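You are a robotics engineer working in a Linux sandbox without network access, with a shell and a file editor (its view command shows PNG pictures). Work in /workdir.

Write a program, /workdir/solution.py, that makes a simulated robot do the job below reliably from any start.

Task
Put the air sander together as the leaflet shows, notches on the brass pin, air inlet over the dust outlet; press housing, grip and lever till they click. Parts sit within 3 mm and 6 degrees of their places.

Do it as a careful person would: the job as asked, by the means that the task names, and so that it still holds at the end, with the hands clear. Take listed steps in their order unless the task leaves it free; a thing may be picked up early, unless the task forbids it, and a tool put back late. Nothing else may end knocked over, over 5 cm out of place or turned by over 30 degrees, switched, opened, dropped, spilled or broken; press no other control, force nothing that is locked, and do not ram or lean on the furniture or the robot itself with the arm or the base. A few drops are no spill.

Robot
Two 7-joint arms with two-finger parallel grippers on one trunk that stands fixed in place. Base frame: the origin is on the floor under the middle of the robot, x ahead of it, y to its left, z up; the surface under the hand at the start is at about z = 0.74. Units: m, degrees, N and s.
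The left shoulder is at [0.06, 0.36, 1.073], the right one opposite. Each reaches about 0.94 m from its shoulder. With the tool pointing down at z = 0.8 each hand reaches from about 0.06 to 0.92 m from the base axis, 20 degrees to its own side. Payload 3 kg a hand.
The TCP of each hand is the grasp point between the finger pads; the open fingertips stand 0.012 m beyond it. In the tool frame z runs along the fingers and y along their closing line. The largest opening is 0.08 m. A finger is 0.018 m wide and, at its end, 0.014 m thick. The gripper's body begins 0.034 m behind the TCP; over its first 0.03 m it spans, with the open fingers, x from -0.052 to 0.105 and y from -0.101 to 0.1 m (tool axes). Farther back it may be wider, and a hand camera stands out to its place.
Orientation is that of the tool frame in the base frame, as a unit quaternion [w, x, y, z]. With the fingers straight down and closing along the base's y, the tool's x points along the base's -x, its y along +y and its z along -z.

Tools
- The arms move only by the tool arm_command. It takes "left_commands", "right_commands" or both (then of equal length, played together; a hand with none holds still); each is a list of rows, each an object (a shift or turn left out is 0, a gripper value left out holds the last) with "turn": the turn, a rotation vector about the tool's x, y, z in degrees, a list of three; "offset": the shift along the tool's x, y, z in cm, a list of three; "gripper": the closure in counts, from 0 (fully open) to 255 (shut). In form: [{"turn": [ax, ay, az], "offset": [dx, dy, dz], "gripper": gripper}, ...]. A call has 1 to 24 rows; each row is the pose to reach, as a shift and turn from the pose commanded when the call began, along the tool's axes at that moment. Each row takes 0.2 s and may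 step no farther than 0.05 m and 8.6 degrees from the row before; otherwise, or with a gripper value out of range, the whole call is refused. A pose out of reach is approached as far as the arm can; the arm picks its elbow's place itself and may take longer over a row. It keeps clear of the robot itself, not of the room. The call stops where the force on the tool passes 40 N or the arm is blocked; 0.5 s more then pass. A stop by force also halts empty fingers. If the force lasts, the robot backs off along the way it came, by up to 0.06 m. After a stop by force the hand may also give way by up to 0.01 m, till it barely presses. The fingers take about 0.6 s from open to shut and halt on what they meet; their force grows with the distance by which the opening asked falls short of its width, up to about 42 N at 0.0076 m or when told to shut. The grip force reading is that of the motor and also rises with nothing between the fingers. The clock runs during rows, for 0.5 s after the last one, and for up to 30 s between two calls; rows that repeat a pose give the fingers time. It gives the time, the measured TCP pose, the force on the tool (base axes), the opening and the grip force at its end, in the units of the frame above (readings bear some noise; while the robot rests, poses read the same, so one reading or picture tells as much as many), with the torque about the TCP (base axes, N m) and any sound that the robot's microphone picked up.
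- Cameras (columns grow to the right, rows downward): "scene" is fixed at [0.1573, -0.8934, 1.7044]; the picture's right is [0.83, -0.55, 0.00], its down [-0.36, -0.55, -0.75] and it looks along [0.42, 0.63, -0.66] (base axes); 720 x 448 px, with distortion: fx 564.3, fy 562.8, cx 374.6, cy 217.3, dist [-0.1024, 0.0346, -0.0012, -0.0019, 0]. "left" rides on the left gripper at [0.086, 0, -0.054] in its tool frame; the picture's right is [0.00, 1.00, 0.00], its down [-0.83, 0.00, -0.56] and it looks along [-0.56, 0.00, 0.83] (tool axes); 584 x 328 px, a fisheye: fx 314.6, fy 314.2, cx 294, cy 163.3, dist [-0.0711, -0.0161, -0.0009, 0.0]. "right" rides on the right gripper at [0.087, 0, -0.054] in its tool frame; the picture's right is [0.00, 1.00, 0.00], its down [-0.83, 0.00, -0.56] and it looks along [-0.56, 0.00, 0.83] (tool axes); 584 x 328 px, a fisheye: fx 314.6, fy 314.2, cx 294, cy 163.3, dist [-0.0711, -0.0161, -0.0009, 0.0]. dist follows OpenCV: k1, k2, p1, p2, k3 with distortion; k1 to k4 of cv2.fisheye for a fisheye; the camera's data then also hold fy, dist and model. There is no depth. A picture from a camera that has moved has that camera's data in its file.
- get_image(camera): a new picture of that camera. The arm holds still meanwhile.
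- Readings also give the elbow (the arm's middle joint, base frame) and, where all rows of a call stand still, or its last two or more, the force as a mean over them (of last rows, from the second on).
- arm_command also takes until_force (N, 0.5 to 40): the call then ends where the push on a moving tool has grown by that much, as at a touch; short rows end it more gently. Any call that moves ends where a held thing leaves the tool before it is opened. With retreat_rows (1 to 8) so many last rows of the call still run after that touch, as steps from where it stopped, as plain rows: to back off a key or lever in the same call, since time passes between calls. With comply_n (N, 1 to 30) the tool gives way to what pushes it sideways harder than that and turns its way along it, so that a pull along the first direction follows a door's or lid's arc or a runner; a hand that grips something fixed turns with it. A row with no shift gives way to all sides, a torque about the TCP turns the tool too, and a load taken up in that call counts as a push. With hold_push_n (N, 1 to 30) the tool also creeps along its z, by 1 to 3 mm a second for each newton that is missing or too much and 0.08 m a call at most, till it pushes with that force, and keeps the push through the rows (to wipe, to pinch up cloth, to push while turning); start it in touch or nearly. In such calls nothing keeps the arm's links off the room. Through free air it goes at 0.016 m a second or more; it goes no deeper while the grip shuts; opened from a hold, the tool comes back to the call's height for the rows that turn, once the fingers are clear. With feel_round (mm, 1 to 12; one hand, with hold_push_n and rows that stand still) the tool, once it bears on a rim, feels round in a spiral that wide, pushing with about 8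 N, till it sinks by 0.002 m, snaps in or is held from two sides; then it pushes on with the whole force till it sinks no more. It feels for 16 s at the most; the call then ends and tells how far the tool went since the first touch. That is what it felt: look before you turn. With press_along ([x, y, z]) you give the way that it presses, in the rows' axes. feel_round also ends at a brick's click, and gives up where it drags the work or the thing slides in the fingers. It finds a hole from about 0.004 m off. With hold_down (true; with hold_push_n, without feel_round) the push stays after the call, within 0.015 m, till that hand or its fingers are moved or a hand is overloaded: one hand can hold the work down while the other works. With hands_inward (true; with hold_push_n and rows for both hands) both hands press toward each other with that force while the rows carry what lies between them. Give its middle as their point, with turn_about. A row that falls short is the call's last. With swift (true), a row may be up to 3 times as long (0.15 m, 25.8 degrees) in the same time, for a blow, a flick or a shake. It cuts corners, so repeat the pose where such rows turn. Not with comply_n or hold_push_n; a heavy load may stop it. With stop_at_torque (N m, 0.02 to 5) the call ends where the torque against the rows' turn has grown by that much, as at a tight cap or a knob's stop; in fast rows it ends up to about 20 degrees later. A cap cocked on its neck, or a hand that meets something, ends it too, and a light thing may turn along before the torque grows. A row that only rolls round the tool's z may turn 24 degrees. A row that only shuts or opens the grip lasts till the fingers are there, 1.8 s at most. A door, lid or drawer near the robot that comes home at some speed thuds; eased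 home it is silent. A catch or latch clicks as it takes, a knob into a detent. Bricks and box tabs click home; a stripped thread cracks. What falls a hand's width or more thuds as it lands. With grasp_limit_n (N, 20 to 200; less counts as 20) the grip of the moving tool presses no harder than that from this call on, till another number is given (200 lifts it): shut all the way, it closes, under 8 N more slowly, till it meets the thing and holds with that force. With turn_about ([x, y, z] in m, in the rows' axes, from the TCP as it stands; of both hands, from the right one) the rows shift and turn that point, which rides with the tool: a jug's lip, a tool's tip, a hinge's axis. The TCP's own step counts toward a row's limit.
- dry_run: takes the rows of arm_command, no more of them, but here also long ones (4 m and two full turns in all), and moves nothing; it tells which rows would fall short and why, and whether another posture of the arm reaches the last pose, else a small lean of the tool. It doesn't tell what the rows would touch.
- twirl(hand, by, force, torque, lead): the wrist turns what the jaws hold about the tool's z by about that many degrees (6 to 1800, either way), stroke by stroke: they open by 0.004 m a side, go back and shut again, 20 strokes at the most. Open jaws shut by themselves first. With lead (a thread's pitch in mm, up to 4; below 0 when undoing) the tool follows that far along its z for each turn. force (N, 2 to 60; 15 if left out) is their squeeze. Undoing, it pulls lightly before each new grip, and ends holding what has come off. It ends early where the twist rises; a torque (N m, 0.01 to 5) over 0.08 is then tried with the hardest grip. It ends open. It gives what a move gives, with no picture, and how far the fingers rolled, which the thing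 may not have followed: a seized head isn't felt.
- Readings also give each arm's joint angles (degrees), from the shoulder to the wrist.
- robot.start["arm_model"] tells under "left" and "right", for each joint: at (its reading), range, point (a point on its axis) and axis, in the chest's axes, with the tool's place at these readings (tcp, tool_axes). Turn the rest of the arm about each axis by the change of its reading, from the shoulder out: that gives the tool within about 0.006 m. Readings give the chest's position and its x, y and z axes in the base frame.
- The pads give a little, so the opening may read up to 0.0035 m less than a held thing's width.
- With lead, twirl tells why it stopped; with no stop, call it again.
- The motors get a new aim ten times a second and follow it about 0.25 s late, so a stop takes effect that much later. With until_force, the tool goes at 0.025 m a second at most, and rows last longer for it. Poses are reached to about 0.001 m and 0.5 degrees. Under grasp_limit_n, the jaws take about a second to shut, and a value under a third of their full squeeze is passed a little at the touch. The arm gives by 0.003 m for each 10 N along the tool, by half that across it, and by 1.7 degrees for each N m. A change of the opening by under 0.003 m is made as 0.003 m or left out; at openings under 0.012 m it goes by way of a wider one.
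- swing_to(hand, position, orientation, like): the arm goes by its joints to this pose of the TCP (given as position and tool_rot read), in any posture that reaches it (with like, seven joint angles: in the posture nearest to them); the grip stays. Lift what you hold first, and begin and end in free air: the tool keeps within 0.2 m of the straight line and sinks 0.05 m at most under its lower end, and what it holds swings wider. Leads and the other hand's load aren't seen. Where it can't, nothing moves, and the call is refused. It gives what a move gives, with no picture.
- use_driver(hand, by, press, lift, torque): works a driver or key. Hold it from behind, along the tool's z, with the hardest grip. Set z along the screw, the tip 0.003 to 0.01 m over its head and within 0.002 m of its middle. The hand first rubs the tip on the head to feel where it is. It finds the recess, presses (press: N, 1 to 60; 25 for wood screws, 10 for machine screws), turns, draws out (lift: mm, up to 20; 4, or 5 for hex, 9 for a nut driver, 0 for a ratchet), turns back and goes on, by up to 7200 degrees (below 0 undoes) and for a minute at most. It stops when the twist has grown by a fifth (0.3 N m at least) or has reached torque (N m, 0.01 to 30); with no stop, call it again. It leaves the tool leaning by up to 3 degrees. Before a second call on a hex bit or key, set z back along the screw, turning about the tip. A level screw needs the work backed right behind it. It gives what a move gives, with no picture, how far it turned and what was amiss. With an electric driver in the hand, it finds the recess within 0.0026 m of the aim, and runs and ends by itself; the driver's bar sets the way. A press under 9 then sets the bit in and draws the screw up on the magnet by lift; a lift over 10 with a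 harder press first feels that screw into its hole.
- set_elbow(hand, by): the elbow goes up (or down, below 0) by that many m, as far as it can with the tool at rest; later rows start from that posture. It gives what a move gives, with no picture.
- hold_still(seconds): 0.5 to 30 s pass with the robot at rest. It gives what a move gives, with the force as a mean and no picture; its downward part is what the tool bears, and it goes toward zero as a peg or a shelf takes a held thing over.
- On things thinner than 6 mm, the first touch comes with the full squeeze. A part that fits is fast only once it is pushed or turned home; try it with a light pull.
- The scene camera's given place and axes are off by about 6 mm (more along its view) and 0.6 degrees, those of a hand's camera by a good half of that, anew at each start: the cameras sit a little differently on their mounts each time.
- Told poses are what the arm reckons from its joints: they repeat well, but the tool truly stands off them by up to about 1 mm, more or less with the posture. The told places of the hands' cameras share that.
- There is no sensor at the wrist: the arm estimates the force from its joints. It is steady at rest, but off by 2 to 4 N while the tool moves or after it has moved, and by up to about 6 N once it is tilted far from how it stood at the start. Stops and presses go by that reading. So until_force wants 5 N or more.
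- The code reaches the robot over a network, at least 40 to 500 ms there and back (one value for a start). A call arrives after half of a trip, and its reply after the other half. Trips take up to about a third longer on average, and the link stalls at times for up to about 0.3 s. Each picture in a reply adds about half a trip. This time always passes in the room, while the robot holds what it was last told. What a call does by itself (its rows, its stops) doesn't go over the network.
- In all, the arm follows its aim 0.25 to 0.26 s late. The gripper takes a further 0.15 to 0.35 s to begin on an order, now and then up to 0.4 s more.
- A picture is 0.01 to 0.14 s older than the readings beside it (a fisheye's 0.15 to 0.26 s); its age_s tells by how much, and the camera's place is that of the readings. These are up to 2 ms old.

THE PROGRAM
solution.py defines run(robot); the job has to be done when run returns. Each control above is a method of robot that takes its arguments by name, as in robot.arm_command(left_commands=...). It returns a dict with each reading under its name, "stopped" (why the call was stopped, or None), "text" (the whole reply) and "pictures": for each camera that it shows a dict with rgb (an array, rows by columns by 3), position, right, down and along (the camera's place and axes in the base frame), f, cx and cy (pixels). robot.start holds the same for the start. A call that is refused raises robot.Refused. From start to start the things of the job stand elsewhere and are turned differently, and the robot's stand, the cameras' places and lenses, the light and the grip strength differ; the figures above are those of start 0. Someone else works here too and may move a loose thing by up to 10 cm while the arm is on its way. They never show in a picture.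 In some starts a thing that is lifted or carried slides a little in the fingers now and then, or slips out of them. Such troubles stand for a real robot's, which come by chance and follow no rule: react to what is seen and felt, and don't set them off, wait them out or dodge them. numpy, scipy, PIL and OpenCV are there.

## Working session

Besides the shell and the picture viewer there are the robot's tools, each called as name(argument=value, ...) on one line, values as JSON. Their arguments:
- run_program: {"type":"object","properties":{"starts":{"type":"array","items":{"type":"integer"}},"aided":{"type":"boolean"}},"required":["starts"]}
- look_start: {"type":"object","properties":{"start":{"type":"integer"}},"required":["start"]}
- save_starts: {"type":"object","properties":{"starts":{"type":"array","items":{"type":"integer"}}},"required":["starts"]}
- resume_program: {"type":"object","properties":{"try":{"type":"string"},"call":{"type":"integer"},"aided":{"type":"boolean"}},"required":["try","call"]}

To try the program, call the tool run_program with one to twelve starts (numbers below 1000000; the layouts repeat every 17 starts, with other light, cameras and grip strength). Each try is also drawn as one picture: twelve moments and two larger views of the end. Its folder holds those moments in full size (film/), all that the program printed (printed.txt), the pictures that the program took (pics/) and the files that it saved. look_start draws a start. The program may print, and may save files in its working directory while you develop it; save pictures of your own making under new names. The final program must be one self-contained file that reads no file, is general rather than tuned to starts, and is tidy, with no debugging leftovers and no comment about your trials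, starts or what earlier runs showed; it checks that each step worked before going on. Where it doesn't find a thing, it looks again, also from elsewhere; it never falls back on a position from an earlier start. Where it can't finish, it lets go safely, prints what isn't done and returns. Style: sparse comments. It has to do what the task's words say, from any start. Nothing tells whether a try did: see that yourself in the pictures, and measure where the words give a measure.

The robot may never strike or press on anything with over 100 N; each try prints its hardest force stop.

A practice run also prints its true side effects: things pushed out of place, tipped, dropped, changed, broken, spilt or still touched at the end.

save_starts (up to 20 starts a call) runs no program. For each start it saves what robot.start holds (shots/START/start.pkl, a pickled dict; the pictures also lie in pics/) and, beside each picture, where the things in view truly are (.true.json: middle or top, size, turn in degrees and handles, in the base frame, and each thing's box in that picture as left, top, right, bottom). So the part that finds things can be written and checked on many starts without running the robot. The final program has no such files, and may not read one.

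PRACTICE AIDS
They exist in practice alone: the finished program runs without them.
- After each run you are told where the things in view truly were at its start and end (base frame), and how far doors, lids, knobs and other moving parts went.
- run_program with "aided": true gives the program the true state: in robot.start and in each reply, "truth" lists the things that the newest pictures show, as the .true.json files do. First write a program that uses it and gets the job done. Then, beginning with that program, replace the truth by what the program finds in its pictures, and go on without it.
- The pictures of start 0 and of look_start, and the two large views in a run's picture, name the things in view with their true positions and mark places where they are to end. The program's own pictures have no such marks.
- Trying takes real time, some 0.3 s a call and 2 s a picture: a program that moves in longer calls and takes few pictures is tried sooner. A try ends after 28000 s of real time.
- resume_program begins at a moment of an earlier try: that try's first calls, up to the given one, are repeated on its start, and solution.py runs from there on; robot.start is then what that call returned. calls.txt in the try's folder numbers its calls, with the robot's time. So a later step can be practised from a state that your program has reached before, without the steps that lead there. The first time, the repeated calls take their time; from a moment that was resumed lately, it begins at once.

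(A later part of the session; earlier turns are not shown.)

```bash
cd /workdir/dev; ls -la; wc -l m*.py; cat m1_geom.py m2_view.py
```

```text
total 13720
drwxr-xr-x 2 agent agent    4096 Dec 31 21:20 .
drwxr-xr-x 7 agent agent    4096 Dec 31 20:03 ..
-rw-r--r-- 1 agent agent  256492 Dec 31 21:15 a.png
-rw-r--r-- 1 agent agent 2370450 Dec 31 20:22 b.png
-rw-r--r-- 1 agent agent    1177 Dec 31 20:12 b1.py
-rw-r--r-- 1 agent agent    2143 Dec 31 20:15 b2.py
-rw-r--r-- 1 agent agent 1919553 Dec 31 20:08 c.png
-rw-r--r-- 1 agent agent     304 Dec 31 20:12 calL.npy
-rw-r--r-- 1 agent agent     240 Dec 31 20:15 cal_005_start0_left.npy
-rw-r--r-- 1 agent agent     240 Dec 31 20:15 cal_005_start0_right.npy
-rw-r--r-- 1 agent agent     240 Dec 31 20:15 cal_005_start3_left.npy
-rw-r--r-- 1 agent agent     240 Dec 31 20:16 cal_005_start3_right.npy
-rw-r--r-- 1 agent agent     240 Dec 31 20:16 cal_005_start9_left.npy
-rw-r--r-- 1 agent agent     240 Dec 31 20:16 cal_005_start9_right.npy
-rw-r--r-- 1 agent agent     798 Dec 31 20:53 calls.py
-rw-r--r-- 1 agent agent    1802 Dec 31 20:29 col.py
-rw-r--r-- 1 agent agent    1532 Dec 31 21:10 col2.py
-rw-r--r-- 1 agent agent 1718865 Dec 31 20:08 d.png
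-rw-r--r-- 1 agent agent    1493 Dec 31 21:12 d1.py
-rw-r--r-- 1 agent agent    4181 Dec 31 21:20 dv.py
-rw-r--r-- 1 agent agent     667 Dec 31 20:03 ex1.py
-rw-r--r-- 1 agent agent    1163 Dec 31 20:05 ex2.py
-rw-r--r-- 1 agent agent    1159 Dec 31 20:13 ex3.py
-rw-r--r-- 1 agent agent    1669 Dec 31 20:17 ex4.py
-rw-r--r-- 1 agent agent    1985 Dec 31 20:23 ex5.py
-rw-r--r-- 1 agent agent    7991 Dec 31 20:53 ex6.py
-rw-r--r-- 1 agent agent     397 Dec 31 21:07 ex7.py
-rw-r--r-- 1 agent agent    1579 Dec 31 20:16 g1.py
-rw-r--r-- 1 agent agent     758 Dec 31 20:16 g2.py
-rw-r--r-- 1 agent agent     802 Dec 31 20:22 g3.py
-rw-r--r-- 1 agent agent    1940 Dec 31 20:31 g4.py
-rw-r--r-- 1 agent agent    1218 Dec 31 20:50 g5.py
-rw-r--r-- 1 agent agent    1961 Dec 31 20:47 g6.py
-rw-r--r-- 1 agent agent    1197 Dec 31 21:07 lay.py
-rw-r--r-- 1 agent agent    2006 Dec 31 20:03 lib0.py
-rw-r--r-- 1 agent agent    3805 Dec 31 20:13 lib1.py
-rw-r--r-- 1 agent agent 1816536 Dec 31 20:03 m0.png
-rw-r--r-- 1 agent agent 1904324 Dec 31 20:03 m12.png
-rw-r--r-- 1 agent agent    2615 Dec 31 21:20 m1_geom.py
-rw-r--r-- 1 agent agent   11601 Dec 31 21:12 m2_view.py
-rw-r--r-- 1 agent agent    4420 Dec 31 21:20 m3_parts.py
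-rw-r--r-- 1 agent agent 1875258 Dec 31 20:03 m4.png
-rw-r--r-- 1 agent agent   10709 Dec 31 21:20 m4_find.py
-rw-r--r-- 1 agent agent    7459 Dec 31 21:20 m5_arm.py
-rw-r--r-- 1 agent agent    4721 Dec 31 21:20 m6_plan.py
-rw-r--r-- 1 agent agent   21440 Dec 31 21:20 m7_job.py
-rw-r--r-- 1 agent agent 1930130 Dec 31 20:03 m8.png
-rw-r--r-- 1 agent agent     656 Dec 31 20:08 mont.py
-rw-r--r-- 1 agent agent    1229 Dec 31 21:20 p1.py
-rw-r--r-- 1 agent agent    1068 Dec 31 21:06 pics.py
-rw-r--r-- 1 agent agent    1329 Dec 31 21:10 sv.py
-rw-r--r-- 1 agent agent     765 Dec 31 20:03 tab.py
-rw-r--r-- 1 agent agent    1093 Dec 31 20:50 tail_dev.py
-rw-r--r-- 1 agent agent    2644 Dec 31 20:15 v0.py
  103 m1_geom.py
  249 m2_view.py
  125 m3_parts.py
  204 m4_find.py
  155 m5_arm.py
   91 m6_plan.py
  435 m7_job.py
   13 mont.py
 1375 total
"""Assembles the air sander in the leaflet's order, guided by the two hand cameras."""
import itertools
import math
import re
from collections import namedtuple

import cv2
import numpy as np
from scipy import ndimage
from scipy.spatial.transform import Rotation

MM = 0.001
HANDS = ('left', 'right')
UP = np.array([0.0, 0.0, 1.0])


class Trouble(Exception):
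    """A step did not work as planned."""


# ---------------------------------------------------------------- poses (4 x 4 matrices)

def wrap(angle, period=360.0):
    return (angle + period / 2) % period - period / 2


def frame(rotation, position=(0, 0, 0)):
    pose = np.eye(4)
    pose[:3, :3] = rotation
    pose[:3, 3] = position
    return pose


def shift(x=0.0, y=0.0, z=0.0):
    return frame(np.eye(3), (x, y, z))


def turn(yaw=0.0, pitch=0.0, roll=0.0):
    return frame(Rotation.from_euler('ZYX', [yaw, pitch, roll], degrees=True).as_matrix())


def nudge(six):
    return frame(Rotation.from_rotvec(six[3:6]).as_matrix(), six[:3])


def inverse(pose):
    return frame(pose[:3, :3].T, -pose[:3, :3].T @ pose[:3, 3])


def carry(pose, points):
    return np.asarray(points) @ pose[:3, :3].T + pose[:3, 3]


def place_of(pose):
    return pose[:3, 3].copy()


def heading(pose):
    return math.degrees(math.atan2(pose[1, 0] - pose[0, 1], pose[0, 0] + pose[1, 1]))


def lean(pose):
    return math.degrees(math.acos(np.clip(pose[2, 2], -1, 1)))


def angle_between(a, b):
    return math.degrees(Rotation.from_matrix(a[:3, :3].T @ b[:3, :3]).magnitude())


def apart(a, b):
    return float(np.linalg.norm(a[:2, 3] - b[:2, 3]))


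def unit(vectors):
    return vectors / (np.linalg.norm(vectors, axis=-1, keepdims=True) + 1e-12)


# A hand's frame is its tool frame flipped by DOWN: z points up the fingers, x away from the camera.
DOWN = frame(np.diag([-1.0, 1.0, -1.0]))


def ring(radius, z, count=48, x=0.0):
    """A level circle given in mm, as points in m."""
    a = np.arange(count) * 2 * np.pi / count
    return np.stack([x + radius * np.cos(a), radius * np.sin(a), np.full(count, z)], 1) * MM


def lathe(*profile):
    return np.vstack([ring(radius, z) for radius, z in profile])


def block(xs, ys, zs):
    return np.array([[x, y, z] for x in xs for y in ys for z in zs]) * MM


def pipe(radius, start, end, count=24):
    start, end = np.array(start, float), np.array(end, float)
    axis = unit(end - start)
    u = unit(np.cross([0, 1, 0], axis))
    a = np.arange(count)[:, None] * 2 * np.pi / count
    rim = radius * (np.cos(a) * u + np.sin(a) * np.cross(axis, u))
    return np.vstack([start + rim, end + rim]) * MM


# ---------------------------------------------------------------- pictures

MOUNT = DOWN @ shift(0.0865, 0, -0.054) @ turn(90, 0, -34.2)
MAT = np.array([98.0, 142.0, 114.0])


def finger_solids(opening):
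    """Convex pieces of both fingers in the hand's frame."""
    solids = []
    for side in (-1, 1):
        inner = opening / 2 / MM
        tip = block((-9, 9), side * (inner + np.array([0, 16])), (8, -12))
        root = block((-11, 11), side * (inner + np.array([14, 36])), (34,))
        solids += [tip, np.vstack([tip[0::2], root])]
    return solids


class View:
    """A hand camera's picture, colour-balanced on the bench mat."""

    def __init__(self, picture, tcp, opening, mounting):
        self.lens = picture
        self.mounting = mounting
        self.opening = opening
        axes = np.stack([picture['right'], picture['down'], picture['along']], 1)
        self.hand = frame(Rotation.from_matrix(axes).as_matrix() @ MOUNT[:3, :3].T, tcp)
        image = np.asarray(picture['rgb'], np.float32)
        r, g, b = cv2.blur(image, (5, 5))[::4, ::4].reshape(-1, 3).T
        mat = (g > 1.2 * r) & (g < 2.1 * r) & (g > 1.02 * b) & (g > 45)
        if mat.sum() > 200:
            image = image * (MAT / [np.median(c[mat]) for c in (r, g, b)]).astype(np.float32)
        self.image = image
        self.clear = self.unhidden([carry(self.hand, s) for s in finger_solids(opening)])

    @property
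    def camera(self):
        return self.hand @ MOUNT @ nudge(self.mounting)

    def pixels(self, rays):
        lens = self.lens
        radius = np.hypot(rays[..., 0], rays[..., 1]) + 1e-12
        angle = np.minimum(np.arctan2(radius, rays[..., 2]), 1.35)
        bent = angle * np.polyval([*lens['dist'][3::-1], 1.0], angle ** 2) / radius
        return np.stack([lens['f'] * bent * rays[..., 0] + lens['cx'],
                         lens['fy'] * bent * rays[..., 1] + lens['cy']], -1)

    def project(self, points):
        return self.pixels(carry(inverse(self.camera), points))

    def unhidden(self, solids, within=None):
        """Mask of the pixels that none of these convex solids covers."""
        height, width = self.image.shape[:2]
        if within is None:
            rows, columns = np.mgrid[:height, :width]
            lit = np.hypot(columns - self.lens['cx'], rows - self.lens['cy']) < 0.92 * self.lens['f']
            within = np.pad(lit[3:-3, 3:-3], 3)
        covered = np.zeros((height, width), np.uint8)
        for solid in solids:
            hull = cv2.convexHull(np.round(self.project(solid)).astype(np.int32))
            cv2.fillConvexPoly(covered, hull, 1)
        return within & (cv2.dilate(covered, np.ones((5, 5), np.uint8)) == 0)


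def sample(image, pixels, how=cv2.INTER_LINEAR):
    grid = pixels.reshape(-1, pixels.shape[-2], 2).astype(np.float32)
    values = cv2.remap(image, grid[..., 0], grid[..., 1], how)
    return values.reshape(pixels.shape[:-1] + image.shape[2:])


def in_mask(mask, pixels):
    return sample(mask.astype(np.uint8), pixels, cv2.INTER_NEAREST) > 0


# ---------------------------------------------------------------- model edges
# An edge sample is a row: point, tangent, outward direction, and a cue. The cue weighs
# red, green and blue so that it drops from the inside of the edge to the outside;
# its last entry is 1 where only the hue counts.

GREY = (1.0, -2.0, 1.0, 1)
RED = (0.5, -0.3, -0.2, 1)
YELLOW = (0.5, 0.0, -0.5, 1)
TEAL = (-0.7, -0.2, 0.9, 1)
BRIGHT = (0.3, 0.4, 0.3, 0)
DARK = (-0.3, -0.4, -0.3, 0)
CREAM = (0.6, 0.2, 0.0, 0)
NOT_YELLOW = (-0.6, -0.4, 0.0, 0)
STEEL = (1.2, -0.9, 0.8, 0)
PALE = (0.0, 0.5, 0.4, 0)


def cue_value(colours, cues):
    level = 100 / (colours.mean(-1) + 25)
    return (colours * cues[..., :3]).sum(-1) * np.where(cues[..., 3] > 0, level, 1)


def edge_rows(points, tangents, outward, cue):
    return np.hstack([points, *(np.broadcast_to(a, (len(points), np.shape(a)[-1])) for a in (tangents, outward, cue))])


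def circle_edge(radius, z, cue, x=0.0, inward=False, count=72):
    outward = ring(1 / MM, 0, count)
    return edge_rows(ring(radius, z, count, x), np.cross(UP, outward), -outward if inward else outward, cue)


def line_edge(start, end, outward, cue, count):
    start, end = np.array(start) * MM, np.array(end) * MM
    points = start + (np.arange(count)[:, None] + 0.5) / count * (end - start)
    return edge_rows(points, unit(end - start), np.array(outward, float), cue)


def moved(pose, edges):
    rotation = pose[:3, :3].T
    return np.hstack([carry(pose, edges[:, :3]), edges[:, 3:6] @ rotation, edges[:, 6:9] @ rotation, edges[:, 9:]])


def outline(solids, eye, cue, spacing=1.5):
    """The silhouette of a union of convex solids, seen from the eye."""
    ahead = unit(np.vstack(solids).mean(0) - eye)
    across = unit(np.cross(ahead, [0.3, 0.5, 0.1]))
    axes = np.stack([across, np.cross(ahead, across)], 1)

    def flat(points):
        return (points - eye) @ axes / ((points - eye) @ ahead)[:, None]

    hulls = []
    for solid in solids:
        corners = solid[cv2.convexHull((flat(solid) * 1000).astype(np.float32), returnPoints=False)[:, 0]]
        side = unit(np.roll(flat(corners), -1, 0) - flat(corners))
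        hulls.append((corners, flat(corners), np.stack([side[:, 1], -side[:, 0]], 1)))
    rows = []
    for index, (corners, _, normals) in enumerate(hulls):
        sides = np.roll(corners, -1, 0) - corners
        counts = np.maximum(1, np.round(np.linalg.norm(sides, axis=1) / (spacing * MM))).astype(int)
        which = np.repeat(np.arange(len(corners)), counts)
        along = np.concatenate([(np.arange(n) + 0.5) / n for n in counts])
        points = corners[which] + along[:, None] * sides[which]
        keep = np.ones(len(points), bool)
        for other, (_, flat_corners, other_normals) in enumerate(hulls):
            if other != index:
                beyond = flat(points) + 0.008 * normals[which]
                keep &= ((beyond[:, None] - flat_corners) * other_normals).sum(2).max(1) > 0
        rows.append(edge_rows(points, unit(sides[which]), normals[which] @ axes.T, cue)[keep])
    return np.vstack(rows)


# ---------------------------------------------------------------- fitting a model to pictures

def lay_over(view, shape, pose, clear):
    """The model's visible edge samples with their pixels and pixel normals."""
    to_camera = inverse(view.camera) @ pose
    edges = shape(place_of(inverse(to_camera)))
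    seen = moved(to_camera, edges)
    pixels = view.pixels(seen[:, :3])
    tangents = unit(view.pixels(seen[:, :3] + 1e-4 * seen[:, 3:6]) - pixels)
    normals = np.stack([tangents[:, 1], -tangents[:, 0]], 1)
    normals *= np.sign(((view.pixels(seen[:, :3] + 1e-4 * seen[:, 6:9]) - pixels) * normals).sum(1))[:, None]
    keep = in_mask(clear, pixels) if len(pixels) else np.zeros(0, bool)
    return edges[keep], pixels[keep], normals[keep]


def trace(view, edges, pixels, normals, reach):
    """Finds each sample's edge along its normal; gives the found pixels and their weights."""
    steps = np.arange(-reach - 4, reach + 4.1, 0.5)
    line = pixels[:, None] + steps[:, None] * normals[:, None]
    tangents = normals[:, None, ::-1] * [1, -1]
    colours = sum(sample(view.image, line + k * tangents, cv2.INTER_CUBIC) for k in (-1.2, 0, 1.2)) / 3
    colours = np.maximum(colours, 0)

    def drop(values):
        return -2 * ndimage.gaussian_filter1d(values, 1.7, axis=1, order=1)

    rows = np.arange(len(pixels))
    cued = drop(cue_value(colours, edges[:, None, 9:]))
    best = 8 + (cued * (1 - 0.4 * (steps / reach) ** 2))[:, 8:-8].argmax(1)
    weights = np.clip((cued[rows, best] - 1.5) / 6, 0, 1)
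    # The edge itself lies where the two sides' colours mix fastest.
    smooth = ndimage.uniform_filter1d(colours, 3, axis=1)
    mixing = drop((colours * unit(smooth[rows, best - 5] - smooth[rows, best + 5])[:, None]).sum(2))
    for _ in range(3):
        here = mixing[rows, best]
        best = best + (mixing[rows, best + 1] > here) - (mixing[rows, best - 1] > here)
    before, peak, after = (mixing[rows, best + k] for k in (-1, 0, 1))
    offset = steps[best] + 0.25 * np.clip((before - after) / np.minimum(before - 2 * peak + after, -1e-6), -2, 2)
    return pixels + offset[:, None] * normals, weights


def solve(misses, start, sigma, weights, scale, rounds=4):
    """Robust Gauss-Newton on pixel misses, with a Gaussian pull of each parameter toward zero."""
    x = np.array(start, float)
    free = np.flatnonzero(sigma)
    pull = 1.0 / np.asarray(sigma, float)[free] ** 2
    for _ in range(rounds):
        miss = misses(x)
        slopes = np.stack([(misses(x + 1e-5 * np.eye(len(x))[k]) - miss) / 1e-5 for k in free], 1)
        weight = 0.25 * weights / (1 + (miss / scale) ** 2)
        normal = slopes.T @ (slopes * weight[:, None]) + np.diag(pull)
        x[free] -= np.linalg.solve(normal, slopes.T @ (weight * miss) + pull * x[free])
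    return x


def fit(shape, pose, views, sigma, reaches=(8, 5, 3, 2, 2), hidden=(), held=False):
    """Refines a pose (in the hand's frame if held); gives it and the share of its edges that are seen.

    sigma: how far it may be off along (mm) and about (degrees) its own axes; 0 fixes a value.
    """
    sigma = np.concatenate([np.array(sigma[:3]) * MM, np.radians(sigma[3:])])
    masks = [view.unhidden(hidden, view.clear) if len(hidden) else view.clear for view in views]
    anchors = [view.hand if held else np.eye(4) for view in views]
    x = np.zeros(6)
    for reach in reaches:
        marks = []
        for view, mask, anchor in zip(views, masks, anchors):
            edges, pixels, normals = lay_over(view, shape, anchor @ pose @ nudge(x), mask)
            if len(edges):
                marks.append((view, inverse(view.camera) @ anchor @ pose, edges[:, :3], normals,
                              *trace(view, edges, pixels, normals, reach)))
        if sum(len(mark[2]) for mark in marks) < 12:
            return pose, 0.0

        def misses(x):
            return np.concatenate([((view.pixels(carry(to_camera @ nudge(x), points)) - found) * normals).sum(1)
                                   for view, to_camera, points, normals, found, _ in marks])

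        weights = np.concatenate([mark[5] for mark in marks])
        x = solve(misses, x, sigma, weights, max(0.5, reach / 4))
    return pose @ nudge(x), float(np.mean((weights > 0.25) & (np.abs(misses(x)) < 1.2)))


def contrast(view, shape, pose, shifts=((0, 0, 0),), hidden=()):
    """How well the model's edges show when the pose is shifted by each of these (base axes)."""
    mask = view.unhidden(hidden, view.clear) if len(hidden) else view.clear
    edges, _, normals = lay_over(view, shape, pose, mask)
    if len(edges) < 3:
        return np.zeros(len(shifts))
    pixels = view.project(carry(pose, edges[:, :3]) + np.asarray(shifts, float)[:, None])
    inside, outside = (cue_value(sample(view.image, pixels + k * normals), edges[:, 9:]) for k in (-1.5, 1.5))
    return np.tanh((inside - outside) / 25).mean(1)


def sweep(view, shape, pose, span, yaws=(0,), step=1.0, hidden=()):
    """The best of all poses within span mm of this one, turned by any of these yaws."""
    steps = np.arange(-span, span + step / 2, step) * MM
    shifts = np.array([[x, y, 0] for x in steps for y in steps])
    turned = [frame((turn(yaw) @ pose)[:3, :3], place_of(pose)) for yaw in yaws]
    scores = np.array([contrast(view, shape, candidate, shifts, hidden) for candidate in turned])
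    which, where = np.unravel_index(scores.argmax(), scores.shape)
    return shift(*shifts[where]) @ turned[which]
```

```bash
cd /workdir/dev; cat m3_parts.py m4_find.py
```

```text
# ---------------------------------------------------------------- the parts
# Sizes are in mm. A part's frame has its origin on its axis at its underside; x points
# away from the notch, along the dust outlet or air inlet, and to the lever's plug end.

HEIGHTS = {'base': 40, 'plate': 10, 'rotor': 25.5, 'cylinder': 26, 'vane': 25, 'bearing': 9, 'housing': 65,
           'grip': 18, 'lever': 22.2}
PIN_TOP = 85.5
SHAFT_TOP = 97.0
SLOT_YAWS = (0, 72, -72, 144, -144)

OUTLET = pipe(10.3, (40, 0, 27.6), (85.9, 0, 27.6))
PIN = lathe((1.6, 42), (1.6, PIN_TOP - 3), (0.4, PIN_TOP)) - (22 * MM, 0, 0)
SHAFT = lathe((4.2, 40), (4.2, SHAFT_TOP))
NIPPLE = pipe(6, (60, 0, 39), (86, 0, 39))


def lever_slab(z, inset=0.0):
    ends = ((-62 + inset, 12.9 - inset), (7.8 - inset, 10.2 - inset))
    return np.array([[x, side * half, z] for x, half in ends for side in (-1, 1)]) * MM


SOLIDS = {
    'base': [lathe((62.5, 0), (55, 13), (45, 28), (33, 40)), OUTLET, SHAFT, PIN],
    'plate': [lathe((24, 0), (24, 10))],
    'rotor': [lathe((17, 0), (17, 25.5))],
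    'cylinder': [lathe((24, 0), (24, 26))],
    'vane': [block((-4.9, 4.9), (-1.4, 1.4), (0, 25))],
    'bearing': [lathe((12, 0), (12, 9))],
    'housing': [lathe((28.5, 0), (28.5, 53)), lathe((25.7, 50), (25.7, 61), (23.2, 65)),
                block((25, 62.3), (-13.1, 13.1), (28.6, 48)), block((38.2, 60.4), (-12, 12), (45, 68)), NIPPLE],
    'grip': [lathe((29.5, 1), (29.5, 12), (28.5, 14.4), (25, 18))],
    'lever': [np.vstack([lever_slab(13.8), lever_slab(19.3), lever_slab(22.2, 2.7)]),
              block((-7.1, 7.1), (-8, 8), (0, 16))],
}


def near_side(edges, eye, slack=0.2):
    towards = eye - edges[:, :3]
    return edges[(towards * edges[:, 6:9]).sum(1) > -slack * towards[:, 2]]


def outlet_edges(eye):
    outlet = outline([OUTLET], eye, DARK)
    return outlet[outlet[:, 0] > 68 * MM]


def pointer_edges(eye):
    return np.vstack([outlet_edges(eye), outline([PIN], eye, YELLOW, spacing=3)])


def base_edges(eye):
    skirt = np.vstack([circle_edge(62.5, 1.8, YELLOW, count=120), circle_edge(54.85, 12.3, NOT_YELLOW, count=120)])
    return np.vstack([near_side(skirt[skirt[:, 6] < 0.85], eye), outlet_edges(eye)])


def bare_base_edges(eye):
    return np.vstack([base_edges(eye), circle_edge(23.55, 40, BRIGHT)])


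def notch_edges(z):
    return np.vstack([line_edge((-23.3, side * 2.4, z), (-20.2, side * 2.4, z), (0, -side, 0), STEEL, 4)
                      for side in (-1, 1)] + [line_edge((-19.7, -1.6, z), (-19.7, 1.6, z), (-1, 0, 0), STEEL, 3)])


def rim_edges(z):
    rim = circle_edge(23.9, z, GREY)
    return rim[rim[:, 6] > -0.985]


def plate_edges(eye):
    return np.vstack([rim_edges(9.3), notch_edges(10), circle_edge(11.4, 10, DARK, count=24)])


def cylinder_edges(eye):
    return np.vstack([rim_edges(25.5), notch_edges(26), circle_edge(19.6, 25.5, STEEL, x=1.9, inward=True)])


def slot_edges(z=25.5):
    sides = np.vstack([line_edge((7.8, side * 1.75, z), (16, side * 1.75, z), (0, -side, 0), CREAM, 7)
                       for side in (-1, 1)])
    return np.vstack([moved(turn(yaw), sides) for yaw in SLOT_YAWS])


def rotor_edges(eye):
    rim = circle_edge(17, 25.5, CREAM, count=60)
    return np.vstack([rim[np.abs(wrap(np.arange(60) * 6.0, 72)) > 10], slot_edges()])


def bearing_edges(eye):
    return np.vstack([circle_edge(10.2, 9, RED, count=36), circle_edge(6.75, 9, RED, inward=True, count=24)])


def vane_edges(eye):
    return outline(SOLIDS['vane'], eye, RED, spacing=1.0)


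def standing_vane_edges(eye):
    edges = vane_edges(eye)
    return edges[edges[:, 2] > 12 * MM]


def socket_edges():
    corners = [(41.8, -8.4), (56.8, -8.4), (56.8, 8.4), (41.8, 8.4)]
    inward = [(0, 1, 0), (-1, 0, 0), (0, -1, 0), (1, 0, 0)]
    return np.vstack([line_edge((*corners[k], 68), (*corners[k - 3], 68), inward[k], PALE, 10)[1:-1]
                      for k in range(4)])


def housing_edges(eye):
    edges = outline(SOLIDS['housing'], eye, TEAL)
    return np.vstack([edges[edges[:, 0] < 62.5 * MM], socket_edges()])


def grip_edges(eye):
    return outline(SOLIDS['grip'], eye, DARK)


def lever_edges(eye):
    return outline(SOLIDS['lever'], eye, RED)


EDGES = {'base': base_edges, 'plate': plate_edges, 'rotor': rotor_edges, 'cylinder': cylinder_edges,
         'vane': vane_edges, 'bearing': bearing_edges, 'housing': housing_edges, 'grip': grip_edges,
         'lever': lever_edges}

# ---------------------------------------------------------------- finding things on the bench

TABLE = 0.74
CELL = 2 * MM
COUNTS = {'base': 1, 'plate': 2, 'rotor': 1, 'cylinder': 1, 'vane': 5, 'bearing': 1, 'housing': 1, 'grip': 1, 'lever': 1}
RESTING = {'vane': shift(z=6.3 * MM), 'lever': shift(z=2.2 * MM) @ turn(0, -14)}

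# Colour, inner and outer radius, height, and the least share of that ring that shows the colour.
TEMPLATES = {
    'base': [('yellow', 55, 63, 7, 0.25), ('black', 36, 50, 25, 0.5), ('mat', 68, 78, 0, 0.3)],
    'plate': [('grey', 12, 22, 9, 0.7), ('mat', 31, 37, 7, 0.45)],
    'rotor': [('cream', 6, 16, 25, 0.4), ('mat', 24, 30, 25, 0.4)],
    'cylinder': [('shade', 0, 17, 25, 0.5), ('rim', 20, 24, 25, 0.2), ('mat', 31, 37, 25, 0.4)],
    'vane': [('red', 0, 4, 25, 0.25), ('blue', 9, 18, 15, 0.3)],
    'bearing': [('red', 6, 11, 9, 0.25), ('mat', 18, 25, 7, 0.55)],
    'housing': [('teal', 0, 23, 65, 0.75), ('teal', 0, 28, 50, 0.7), ('teal', 0, 27, 7, 0.6), ('mat', 36, 44, 25, 0.25)],
    'grip': [('black', 0, 28, 15, 0.75), ('mat', 36, 42, 9, 0.45)],
    'lever': [('red', 0, 11, 15, 0.7), ('mat', 42, 50, 9, 0.4)],
}


def colour_classes(image):
    soft = cv2.GaussianBlur(image, (0, 0), 0.7) + 8
    red, blue = np.log(soft[..., 0] / soft[..., 1]), np.log(soft[..., 2] / soft[..., 1])
    light = soft.mean(2) - 8
    return {
        'mat': (np.abs(red + 0.37) < 0.16) & (np.abs(blue + 0.23) < 0.13) & (light > 52),
        'yellow': (blue < -0.6) & (np.abs(red - 0.2) < 0.35) & (light > 42),
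        'black': (light < 45) & (red > -0.2) & (blue > -0.15),
        'shade': (light < 48) & (red < -0.2) & (blue < -0.03),
        'grey': (np.abs(red) < 0.18) & (np.abs(blue) < 0.14) & (light > 45),
        'rim': (np.abs(red) < 0.26) & (np.abs(blue) < 0.16) & (light > 28),
        'cream': (np.abs(red - 0.04) < 0.17) & (blue < -0.04) & (blue > -0.35) & (light > 130),
        'white': (np.abs(red) < 0.2) & (np.abs(blue) < 0.18) & (light > 115),
        'red': (red > 0.45) & (light > 25),
        'teal': (red < -0.66) & (np.abs(blue - 0.04) < 0.2),
        'blue': (red < -0.2) & (blue > 0.28),
    }


class Plan:
    """A view's colours seen straight from above, on level planes."""

    def __init__(self, view, xs, ys, hidden=()):
        self.view = view
        self.grid = np.stack(np.meshgrid(xs, ys, indexing='ij'), -1)
        self.classes = dict(colour_classes(view.image), clear=view.unhidden(hidden, view.clear))
        self.planes = {}

    def layer(self, name, z):
        if z not in self.planes:
            self.planes[z] = self.view.project(np.dstack([self.grid, np.full(self.grid.shape[:2], TABLE + z * MM)]))
        return in_mask(self.classes[name] & self.classes['clear'], self.planes[z])

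    def share(self, name, inner, outer, z):
        steps = np.arange(-(outer // 2), outer // 2 + 1) * CELL / MM
        radius = np.hypot(steps[:, None], steps)
        kernel = ((radius >= inner) & (radius <= outer)).astype(np.float32)
        hits, seen = (cv2.filter2D(self.layer(n, z).astype(np.float32), -1, kernel / kernel.sum(),
                                   borderType=cv2.BORDER_CONSTANT) for n in (name, 'clear'))
        return hits / np.maximum(seen, 0.7)

    def peaks(self, template):
        shares = [self.share(*row[:4]) for row in template]
        score = np.mean(shares, 0) * np.all([s >= row[4] for s, row in zip(shares, template)], 0)
        found = []
        while score.max() > 0 and len(found) < 8:
            at = np.unravel_index(score.argmax(), score.shape)
            found.append(self.grid[at])
            score[np.linalg.norm(self.grid - self.grid[at], axis=2) < 28 * MM] = 0
        return found

    def blob(self, name, z, near):
        """Middle and heading of the patch of this colour that is nearest to a point."""
        labels, _ = ndimage.label(ndimage.binary_closing(self.layer(name, z), iterations=2))
        distance = np.where(labels > 0, np.linalg.norm(self.grid - near, axis=2), np.inf)
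        points = self.grid[labels == labels.flat[distance.argmin()]]
        middle, (length, width), yaw = cv2.minAreaRect((points / MM).astype(np.float32))
        return np.array(middle) * MM, yaw + 90 * (width > length)


def on_table(kind, xy, yaw=0.0):
    return shift(*xy, TABLE) @ turn(yaw) @ RESTING.get(kind, np.eye(4))


def table_edges(kind):
    return standing_vane_edges if kind == 'vane' else EDGES[kind]


def find_notch(view, pose, top, hidden=()):
    """Turns a plate's or the cylinder's pose to its notch; also tells how plainly the notch shows."""
    pixels = view.project(carry(pose, np.stack([ring(radius, top, 180) for radius in (21, 22, 23)])))
    seen = in_mask(view.unhidden(hidden, view.clear), pixels).all(0)
    steel = np.log(np.maximum(sample(view.image, pixels) @ STEEL[:3], 0).mean(0) + 15)
    inside = ndimage.uniform_filter1d(steel, 5, mode='wrap')
    dip = np.minimum(np.roll(inside, 7), np.roll(inside, -7)) - inside
    dip[~ndimage.minimum_filter1d(seen, 15, mode='wrap')] = 0
    best = dip.argmax()
    rival = dip[np.abs(wrap(2.0 * (np.arange(180) - best))) > 20].max()
    return pose @ turn(2 * best + 180), float(dip[best] - max(rival, 0))


def settle(kind, pose, view, span=4.0, any_yaw=False, hidden=()):
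    """Fits a part that rests on the bench; gives its pose and the share of its edges that are seen."""
    shape = table_edges(kind)
    yaws = (0,)
    if any_yaw and kind in ('base', 'housing', 'rotor'):
        yaws = range(0, 72, 6) if kind == 'rotor' else range(0, 360, 8)
    pose = sweep(view, shape, pose, span, yaws, max(1.0, span / 4), hidden)
    sigma = {'lever': (4, 4, 0.3, 0, 0.5, 6), 'vane': (3, 3, 0, 0, 0, 1), 'grip': (4, 4, 0, 0, 0, 0),
             'bearing': (4, 4, 0, 0, 0, 0)}.get(kind, (4, 4, 0, 0, 0, 6))
    pose, share = fit(shape, pose, [view], sigma, (4, 3, 2), hidden)
    if any_yaw and kind in ('plate', 'cylinder'):
        pose, _ = find_notch(view, pose, HEIGHTS[kind], hidden)
        pose, share = fit(shape, pose, [view], sigma, (3, 2), hidden)
    return pose, share


def detect(view, kinds=tuple(COUNTS), hidden=()):
    """All parts in a view that rest the right way up, as (kind, pose, trust)."""
    eye = place_of(view.camera)
    middle = eye[:2] + 0.6 * (eye[2] - TABLE) * view.hand[:2, 0]
    span = np.arange(-1, 1, CELL / (0.1 + eye[2] - TABLE)) * (0.1 + eye[2] - TABLE)
    plan = Plan(view, middle[0] + span, middle[1] + span, hidden)
    found = []
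    for kind in kinds:
        for xy in plan.peaks(TEMPLATES[kind]):
            guesses = [on_table(kind, xy)]
            if kind == 'vane':
                guesses = [on_table(kind, xy, plan.blob('blue', 7, xy)[1])]
            elif kind == 'lever':
                xy, yaw = plan.blob('red', 9, xy)
                guesses = [on_table(kind, xy, yaw + flip) @ shift(29 * MM, 0, -7 * MM) for flip in (0, 180)]
                guesses = [on_table(kind, guess[:2, 3], heading(guess)) for guess in guesses]
            fits = [settle(kind, guess, view, 8 if kind == 'lever' else 4, True, hidden) for guess in guesses]
            pose, share = max(fits, key=lambda entry: entry[1] + contrast(view, table_edges(kind), entry[0])[0])
            if share > 0.55:
                found.append((kind, pose, share * min(1.0, 0.3 / np.linalg.norm(place_of(pose) - eye)) ** 2))
    return found


def merge(sightings):
    """One entry for each thing that was seen, the most trusted first."""
    things = []
    for kind, pose, trust in sorted(sightings, key=lambda entry: -entry[2]):
        same = [thing for thing in things if thing[0] == kind and apart(thing[1], pose) < 22 * MM]
        if same:
            same[0][2] += trust
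        else:
            things.append([kind, pose, trust])
    kept = []
    for kind, pose, trust in sorted(things, key=lambda entry: -entry[2]):
        if all(apart(pose, other) > 22 * MM for _, other, _ in kept):
            kept.append((kind, pose, trust))
    return kept


def solids_of(kind, pose):
    return [carry(pose, solid) for solid in SOLIDS[kind]]


def furniture(views, hidden):
    """Points on top of whatever else stands on the bench, and spots of open mat."""
    step = 4 * MM
    plans = [Plan(view, np.arange(0.2, 1.2, step), np.arange(-0.7, 0.7, step), hidden) for view in views]
    mat, blue, white, seen = (np.any([plan.layer(name, 0) for plan in plans], 0)
                              for name in ('mat', 'blue', 'white', 'clear'))
    taken = ndimage.binary_opening(seen & ~mat & (np.cumsum(mat, 0) > 5), iterations=2)
    stand = taken & ndimage.binary_closing(blue, iterations=3)
    labels, _ = ndimage.label(ndimage.binary_opening(taken & ~stand, iterations=2))
    tall = (labels > 0) & (np.bincount(labels.ravel())[labels] * step ** 2 > 0.006)
    rows = np.arange(len(tall))[:, None]
    front = np.maximum.accumulate(np.where(tall, 0, rows), 0)
    columns = np.arange(tall.shape[1])
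    # The leaflet leans back from its white lower edge; other tall things count as upright.
    paper = ndimage.maximum_filter(white, (5, 9))[np.minimum(front + 2, len(tall) - 1), columns]
    height = np.where(tall, np.where(paper, np.minimum(1.9 * step * (rows - front), 0.27), 0.2), 0.016)
    keep = taken & (columns % 2 == 0) & ((rows - front < 40) & ((rows - front < 20) | (rows % 2 == 0)))
    open_mat = ndimage.binary_erosion(ndimage.binary_fill_holes(mat) & ~taken, np.ones((3, 3)), iterations=15)
    return np.dstack([plans[0].grid, TABLE + height])[keep], plans[0].grid[::6, ::6][open_mat[::6, ::6]]


def calibrate_camera(views, poses, base):
    """Sets the mounting that these views share so that they all show one base; gives it and the worst view's share."""
    mounting = views[0].mounting
    sigma = [4 * MM] * 3 + [math.radians(0.5)] * 3 + [10 * MM, 10 * MM, 4 * MM, 0, 0, 0.1]
    x = np.concatenate([mounting, np.zeros(6)])
    for scales in ((20, 3, 0.5), (0.5,), (0.5,)):
        marks = []
        for view, pose in zip(views, poses):
            edges, pixels, normals = lay_over(view, bare_base_edges, pose, view.clear)
            marks.append((view, edges[:, :3], normals, *trace(view, edges, pixels, normals, 3)))

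        def misses(x, join=np.concatenate):
            mounting[:] = x[:6]
            return join([((view.project(carry(base @ nudge(x[6:]), points)) - found) * normals).sum(1)
                         for view, points, normals, found, _ in marks])

        for scale in scales:
            x = solve(misses, x, sigma, np.concatenate([mark[4] for mark in marks]), scale)
        share = min(np.mean(np.abs(miss) < 1.5) for miss in misses(x, list))
        poses = [base @ nudge(x[6:])] * len(views)
    return poses[0], float(share)
```

```bash
cd /workdir/dev; cat m5_arm.py m6_plan.py
```

```text
# ---------------------------------------------------------------- the arms

SHOULDERS = {'left': np.array([0.06, 0.36, 1.073]), 'right': np.array([0.06, -0.36, 1.073])}
RESTS = {'left': shift(0.35, 0.5, 1.05), 'right': shift(0.35, -0.5, 1.05)}
LONGEST_REACH = 0.712
WIDEST_TWIST = 150.0


def wrist_from_shoulder(side, pose):
    return place_of(pose) + 0.207 * pose[:3, 2] - SHOULDERS[side]


def stretch(side, pose):
    wrist = wrist_from_shoulder(side, pose)
    along = wrist @ pose[:3, 2]
    return math.hypot(along, np.linalg.norm(wrist - along * pose[:3, 2]) - 0.088)


def easy_yaw(side, pose):
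    """The heading at which the last joint is in the middle of its range."""
    wrist = wrist_from_shoulder(side, pose)
    return math.degrees(math.atan2(wrist[1], wrist[0])) + (45 if side == 'right' else -45)


def twist(side, pose):
    return wrap(heading(pose) - easy_yaw(side, pose))


def reaches(side, pose):
    return stretch(side, pose) <= LONGEST_REACH and abs(twist(side, pose)) <= WIDEST_TWIST


def elbow_up(side, pose):
    """Joint angles near this pose with the elbow above the line from shoulder to wrist."""
    upper, fore = 0.3266, 0.3928
    wrist = wrist_from_shoulder(side, pose)
    azimuth = math.atan2(wrist[1], wrist[0])
    outward = -math.asin(pose[:2, 2] @ unit(wrist[:2]))
    out = math.hypot(*wrist[:2]) - 0.088 * math.cos(outward)
    up = wrist[2] - 0.088 * math.sin(outward)
    bend = math.acos(np.clip((out ** 2 + up ** 2 - upper ** 2 - fore ** 2) / (2 * upper * fore), -1, 1))
    rise = math.atan2(out, up) - math.atan2(fore * math.sin(bend), upper + fore * math.cos(bend))
    shoulder, elbow = math.degrees(rise) - 14.6, math.degrees(bend) + 26.8
    mirror = 1 if side == 'right' else -1
    return [mirror * math.degrees(azimuth), shoulder, 0.0, elbow, 0.0,
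            180 - shoulder - elbow - math.degrees(outward), -mirror * twist(side, pose) - 45]


def raised(pose, mm):
    return shift(z=mm * MM) @ pose


class Arm:
    def __init__(self, robot, side):
        self.robot = robot
        self.side = side
        self.mounting = np.zeros(6)
        self.height_error = 0.0
        self.read(robot.start)
        self.aim = self.pose
        self.clicked = False
        self.load = None

    def read(self, reply):
        w, x, y, z = reply[self.side + '_tool_rot']
        position = np.array(reply[self.side + '_position']) - self.height_error * UP
        self.pose = frame(Rotation.from_quat([x, y, z, w]).as_matrix(), position) @ DOWN
        self.opening = reply[self.side + '_opening']

    def set_height_error(self, error):
        self.height_error += error
        self.pose, self.aim = raised(self.pose, -error / MM), raised(self.aim, -error / MM)

    def send(self, poses, opening=None, **options):
        """Runs one call through these hand poses; tells whether it ran to its end."""
        rows = []
        for pose in poses:
            step = DOWN @ inverse(self.aim) @ pose @ DOWN
            rows.append({'offset': (100 * place_of(step)).tolist(),
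                         'turn': Rotation.from_matrix(step[:3, :3]).as_rotvec(degrees=True).tolist()})
            if opening is not None:
                rows[-1]['gripper'] = int(round(255 * (1 - np.clip(opening / 80, 0, 1))))
        reply = self.robot.arm_command(**{self.side + '_commands': rows}, **options)
        self.read(reply)
        self.clicked |= bool(re.search(r'heard:.*(snap|click)', reply['text']))
        self.aim = self.pose if reply['stopped'] else poses[-1]
        return not reply['stopped']

    def line(self, target, step):
        """Poses from the present aim to the target; the wrist turns the way its range allows."""
        ends = (self.aim, target)
        yaws = [easy_yaw(self.side, pose) + twist(self.side, pose) for pose in ends]
        tilts = [Rotation.from_matrix((pose @ turn(-yaw))[:3, :3]).as_rotvec() for pose, yaw in zip(ends, yaws)]
        way = place_of(target) - place_of(self.aim)
        swing = math.hypot(yaws[1] - yaws[0], math.degrees(np.linalg.norm(tilts[1] - tilts[0])))
        count = max(1, math.ceil(np.linalg.norm(way) / (step * MM) - 1e-6), math.ceil(swing / 8))
        return [nudge([*(place_of(self.aim) + u * way), *(tilts[0] + u * (tilts[1] - tilts[0]))])
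                @ turn(yaws[0] + u * (yaws[1] - yaws[0])) for u in np.arange(1, count + 1) / count]

    def glide(self, target, step=40.0, opening=None, **options):
        poses = self.line(target, step) + [target]
        return all(self.send(poses[k:k + 24], opening, **options) for k in range(0, len(poses), 24))

    def move(self, target, step=40.0, opening=None):
        """A move through free air."""
        for _ in range(2):
            if not self.glide(target, step, opening):
                raise Trouble(f'the {self.side} arm was stopped on its way')
            if np.linalg.norm(place_of(self.pose) - place_of(target)) < 1.5 * MM and angle_between(self.pose, target) < 1:
                return
            self.aim = self.pose
        if np.linalg.norm(place_of(self.pose) - place_of(target)) > 4 * MM:
            raise Trouble(f'the {self.side} arm fell short')

    def swing(self, target):
        """Goes to the target in short joint moves, which keep the elbow up."""
        poses = self.line(target, 10)
        hops = math.ceil(np.linalg.norm(place_of(target) - place_of(self.aim)) / 0.16 + 1e-6)
        for hop in range(1, hops + 1):
            pose = poses[max(0, round(hop * len(poses) / hops) - 1)]
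            x, y, z, w = Rotation.from_matrix((pose @ DOWN)[:3, :3]).as_quat().tolist()
            reply = self.robot.swing_to(hand=self.side, position=(place_of(pose) + self.height_error * UP).tolist(),
                                        orientation=[w, x, y, z], like=[float(angle) for angle in elbow_up(self.side, pose)])
            self.read(reply)
            self.aim = self.pose if reply['stopped'] else pose
            if reply['stopped']:
                raise Trouble(f'the {self.side} arm was stopped on its way')

    def home_in(self, target, tolerance=(0.25, 0.25), tries=10):
        """Comes down onto the target until the joints' friction leaves the hand close enough to it."""
        offset = np.zeros(3)
        for attempt in range(tries):
            aim = shift(*offset) @ target
            steps = ((1.5, 6), (0, 6), (0, 4), (0, 2), (0, 0), (0, 0))
            if not self.send([aim @ shift(side * MM, side * MM, up * MM) for side, up in steps]):
                raise Trouble(f'the {self.side} arm was stopped on its way')
            miss = place_of(self.pose) - place_of(target)
            slack = 1 + max(0, attempt - 4) * 0.25
            if np.all(np.abs(miss @ target[:3, :2]) < slack * np.array(tolerance) * MM):
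                break
            offset -= miss * (0.9 if attempt == 0 else 0.5)

    def lower(self, target, step=1.5, force=7.0):
        """Goes along the fingers to the target's depth, or till it touches; gives the mm left."""
        axis = self.aim[:3, 2]
        self.glide(shift(*axis * (axis @ place_of(target - self.aim))) @ self.aim, step, until_force=force)
        return float(axis @ place_of(self.pose - target)) / MM

    def set_opening(self, mm, **options):
        self.send([self.aim] * 2, mm, **options)

    def look(self):
        picture = self.robot.get_image(camera=self.side)['pictures'][self.side]
        return View(picture, place_of(self.pose), self.opening, self.mounting)

# ---------------------------------------------------------------- choosing grips

CRUISE = TABLE + 0.2

# Height of the TCP on the part, opening on the way in, opening asked, opening read when held (mm).
Hold = namedtuple('Hold', 'height wide tight width')
HOLDS = {
    'plate': Hold(15.5, 68, 0, 46.8), 'rotor': Hold(24, 54, 0, 32.9), 'cylinder': Hold(24, 68, 0, 47.4),
    'vane': Hold(31, 16, 0, 2.1), 'bearing': Hold(14.5, 44, 0, 22.4), 'housing': Hold(48, 80, 0, 57.2),
    'grip': Hold(15, 80, 54, 54.5), 'lever': Hold(24.5, 44, 0, 20.5),
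}

# Where a part goes in the base's frame, and how far above that it first engages and is let go (mm).
Step = namedtuple('Step', 'name kind seat entry release')
STEPS = [
    Step('lower end plate', 'plate', shift(z=40 * MM), 57, 10.5),
    Step('rotor', 'rotor', shift(z=50 * MM), 47, -1),
    Step('cylinder', 'cylinder', shift(-0.2 * MM, 0, 50 * MM), 35.5, -1),
    *(Step(f'vane {k + 1}', 'vane', turn(yaw) @ shift(12.4 * MM, 0, 50 * MM), 25.5, 17.5 if abs(yaw) > 100 else 9.5)
      for k, yaw in enumerate(SLOT_YAWS)),
    Step('upper end plate', 'plate', shift(z=76 * MM), 21, -1),
    Step('bearing', 'bearing', shift(z=86 * MM), 11, -1),
    Step('housing', 'housing', shift(z=40 * MM), 46, -1),
    Step('palm grip', 'grip', shift(z=93 * MM), 12, -1),
    Step('lever', 'lever', shift(49.3 * MM, 0, 100.5 * MM), 7.5, -1),
]
CLICKING = ('housing', 'grip', 'lever')

# pick: the hand in the frame of the lying part; held: the part in the hand's frame; twirl: its turn on its seat.
Grip = namedtuple('Grip', 'arm pick held twirl')


def clearance(pose, opening, points):
    """The gap in mm between these points and the hand with all that is above it."""
    x, y, z = carry(inverse(pose), points).T / MM
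    near = (np.abs(x) < 200) & (np.abs(y) < 200)
    if not near.any():
        return 60.0
    x, y, z = x[near], np.abs(y[near]), z[near]
    boxes = ((-10, 10, opening / 2 + 16, -12), (-12, 12, opening / 2 + 34, 12), (-105, 52, 101, 34), (-120, 65, 105, 64))
    gaps = np.array([[np.maximum(back - x, x - front), y - side, bottom - z] for back, front, side, bottom in boxes])
    return float(min(60, (np.linalg.norm(np.maximum(gaps, 0), axis=1) + np.minimum(gaps.max(1), 0)).min()))


def lowest_corner(pose):
    return carry(pose, block((-105, 52), (-101, 101), (34,)))[:, 2].min()


def strain(side, pose):
    """A cost that is zero for easy poses and infinite out of reach."""
    if not reaches(side, pose) or pose[1, 3] * (1 if side == 'right' else -1) > 0.22:
        return math.inf
    return (twist(side, pose) / 100) ** 4 + (max(0, stretch(side, pose) - 0.62) / 0.06) ** 2


def crowding(gap):
    return math.inf if gap < 2 else (max(0, 25 - gap) / 8) ** 2


def grips_to_fit(step):
    """Ways to take a part so that it can go straight to its seat, as (cost, pick, held, twirl)."""
    kind, up = step.kind, shift(z=HOLDS[step.kind].height * MM)
    if kind == 'vane':
        # The fingers sit outward of the vane's middle to clear the shaft. A leaning hand tips the vane in its pocket.
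        pivot = shift(z=4.5 * MM)
        for flip, lean_by, facing in itertools.product((0, 180), (0, 4, -4, 8, -8, 11, -11, 14, -14), (0, 180)):
            hand = shift(3 * MM if facing == 0 else -3 * MM) @ up
            yield (abs(lean_by) / 4 + (facing == 0), turn(flip) @ pivot @ turn(0, 0, lean_by) @ inverse(pivot) @ hand,
                   inverse(hand), facing)
        return
    if kind == 'lever':
        hands = [(yaw == 0, shift(-4 * MM) @ up @ turn(yaw)) for yaw in (0, 180)]
    else:
        widest = {'plate': 60, 'cylinder': 60, 'housing': 40}.get(kind, 90)
        hands = [((abs(wrap(yaw, 180)) / 40) ** 2 * (widest < 90), up @ turn(yaw))
                 for yaw in range(0, 360, 10) if abs(wrap(yaw, 180)) <= widest]
    twirls = {'rotor': SLOT_YAWS, 'bearing': range(0, 360, 45), 'grip': range(0, 360, 45)}.get(kind, (0,))
    for (cost, hand), twirl in itertools.product(hands, twirls):
        if kind != 'rotor' or abs(wrap(twirl + heading(hand), 180)) < 45:
            yield cost, hand, inverse(hand), twirl


def grips_to_shift(kind):
    """Ways to take a part only to put it down elsewhere; the hand may lean."""
    height = HOLDS[kind].height
    yaws = {'lever': (0, 180), 'housing': (0, 20, -20, 40, -40, 180, 160, -160, 140, -140)}.get(kind, range(0, 360, 10))
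    for yaw, pitch, back in itertools.product(yaws, (0, 10, -10, 20, -20, 30, -30), (4, 24) if kind == 'lever' else (0,)):
        low = max(height, 2.5 + 12 * math.cos(math.radians(pitch)) + 9 * abs(math.sin(math.radians(pitch))))
        hand = shift(-back * MM, 0, low * MM) @ turn(yaw, pitch)
        yield abs(pitch) / 5, hand, inverse(hand), 0
```

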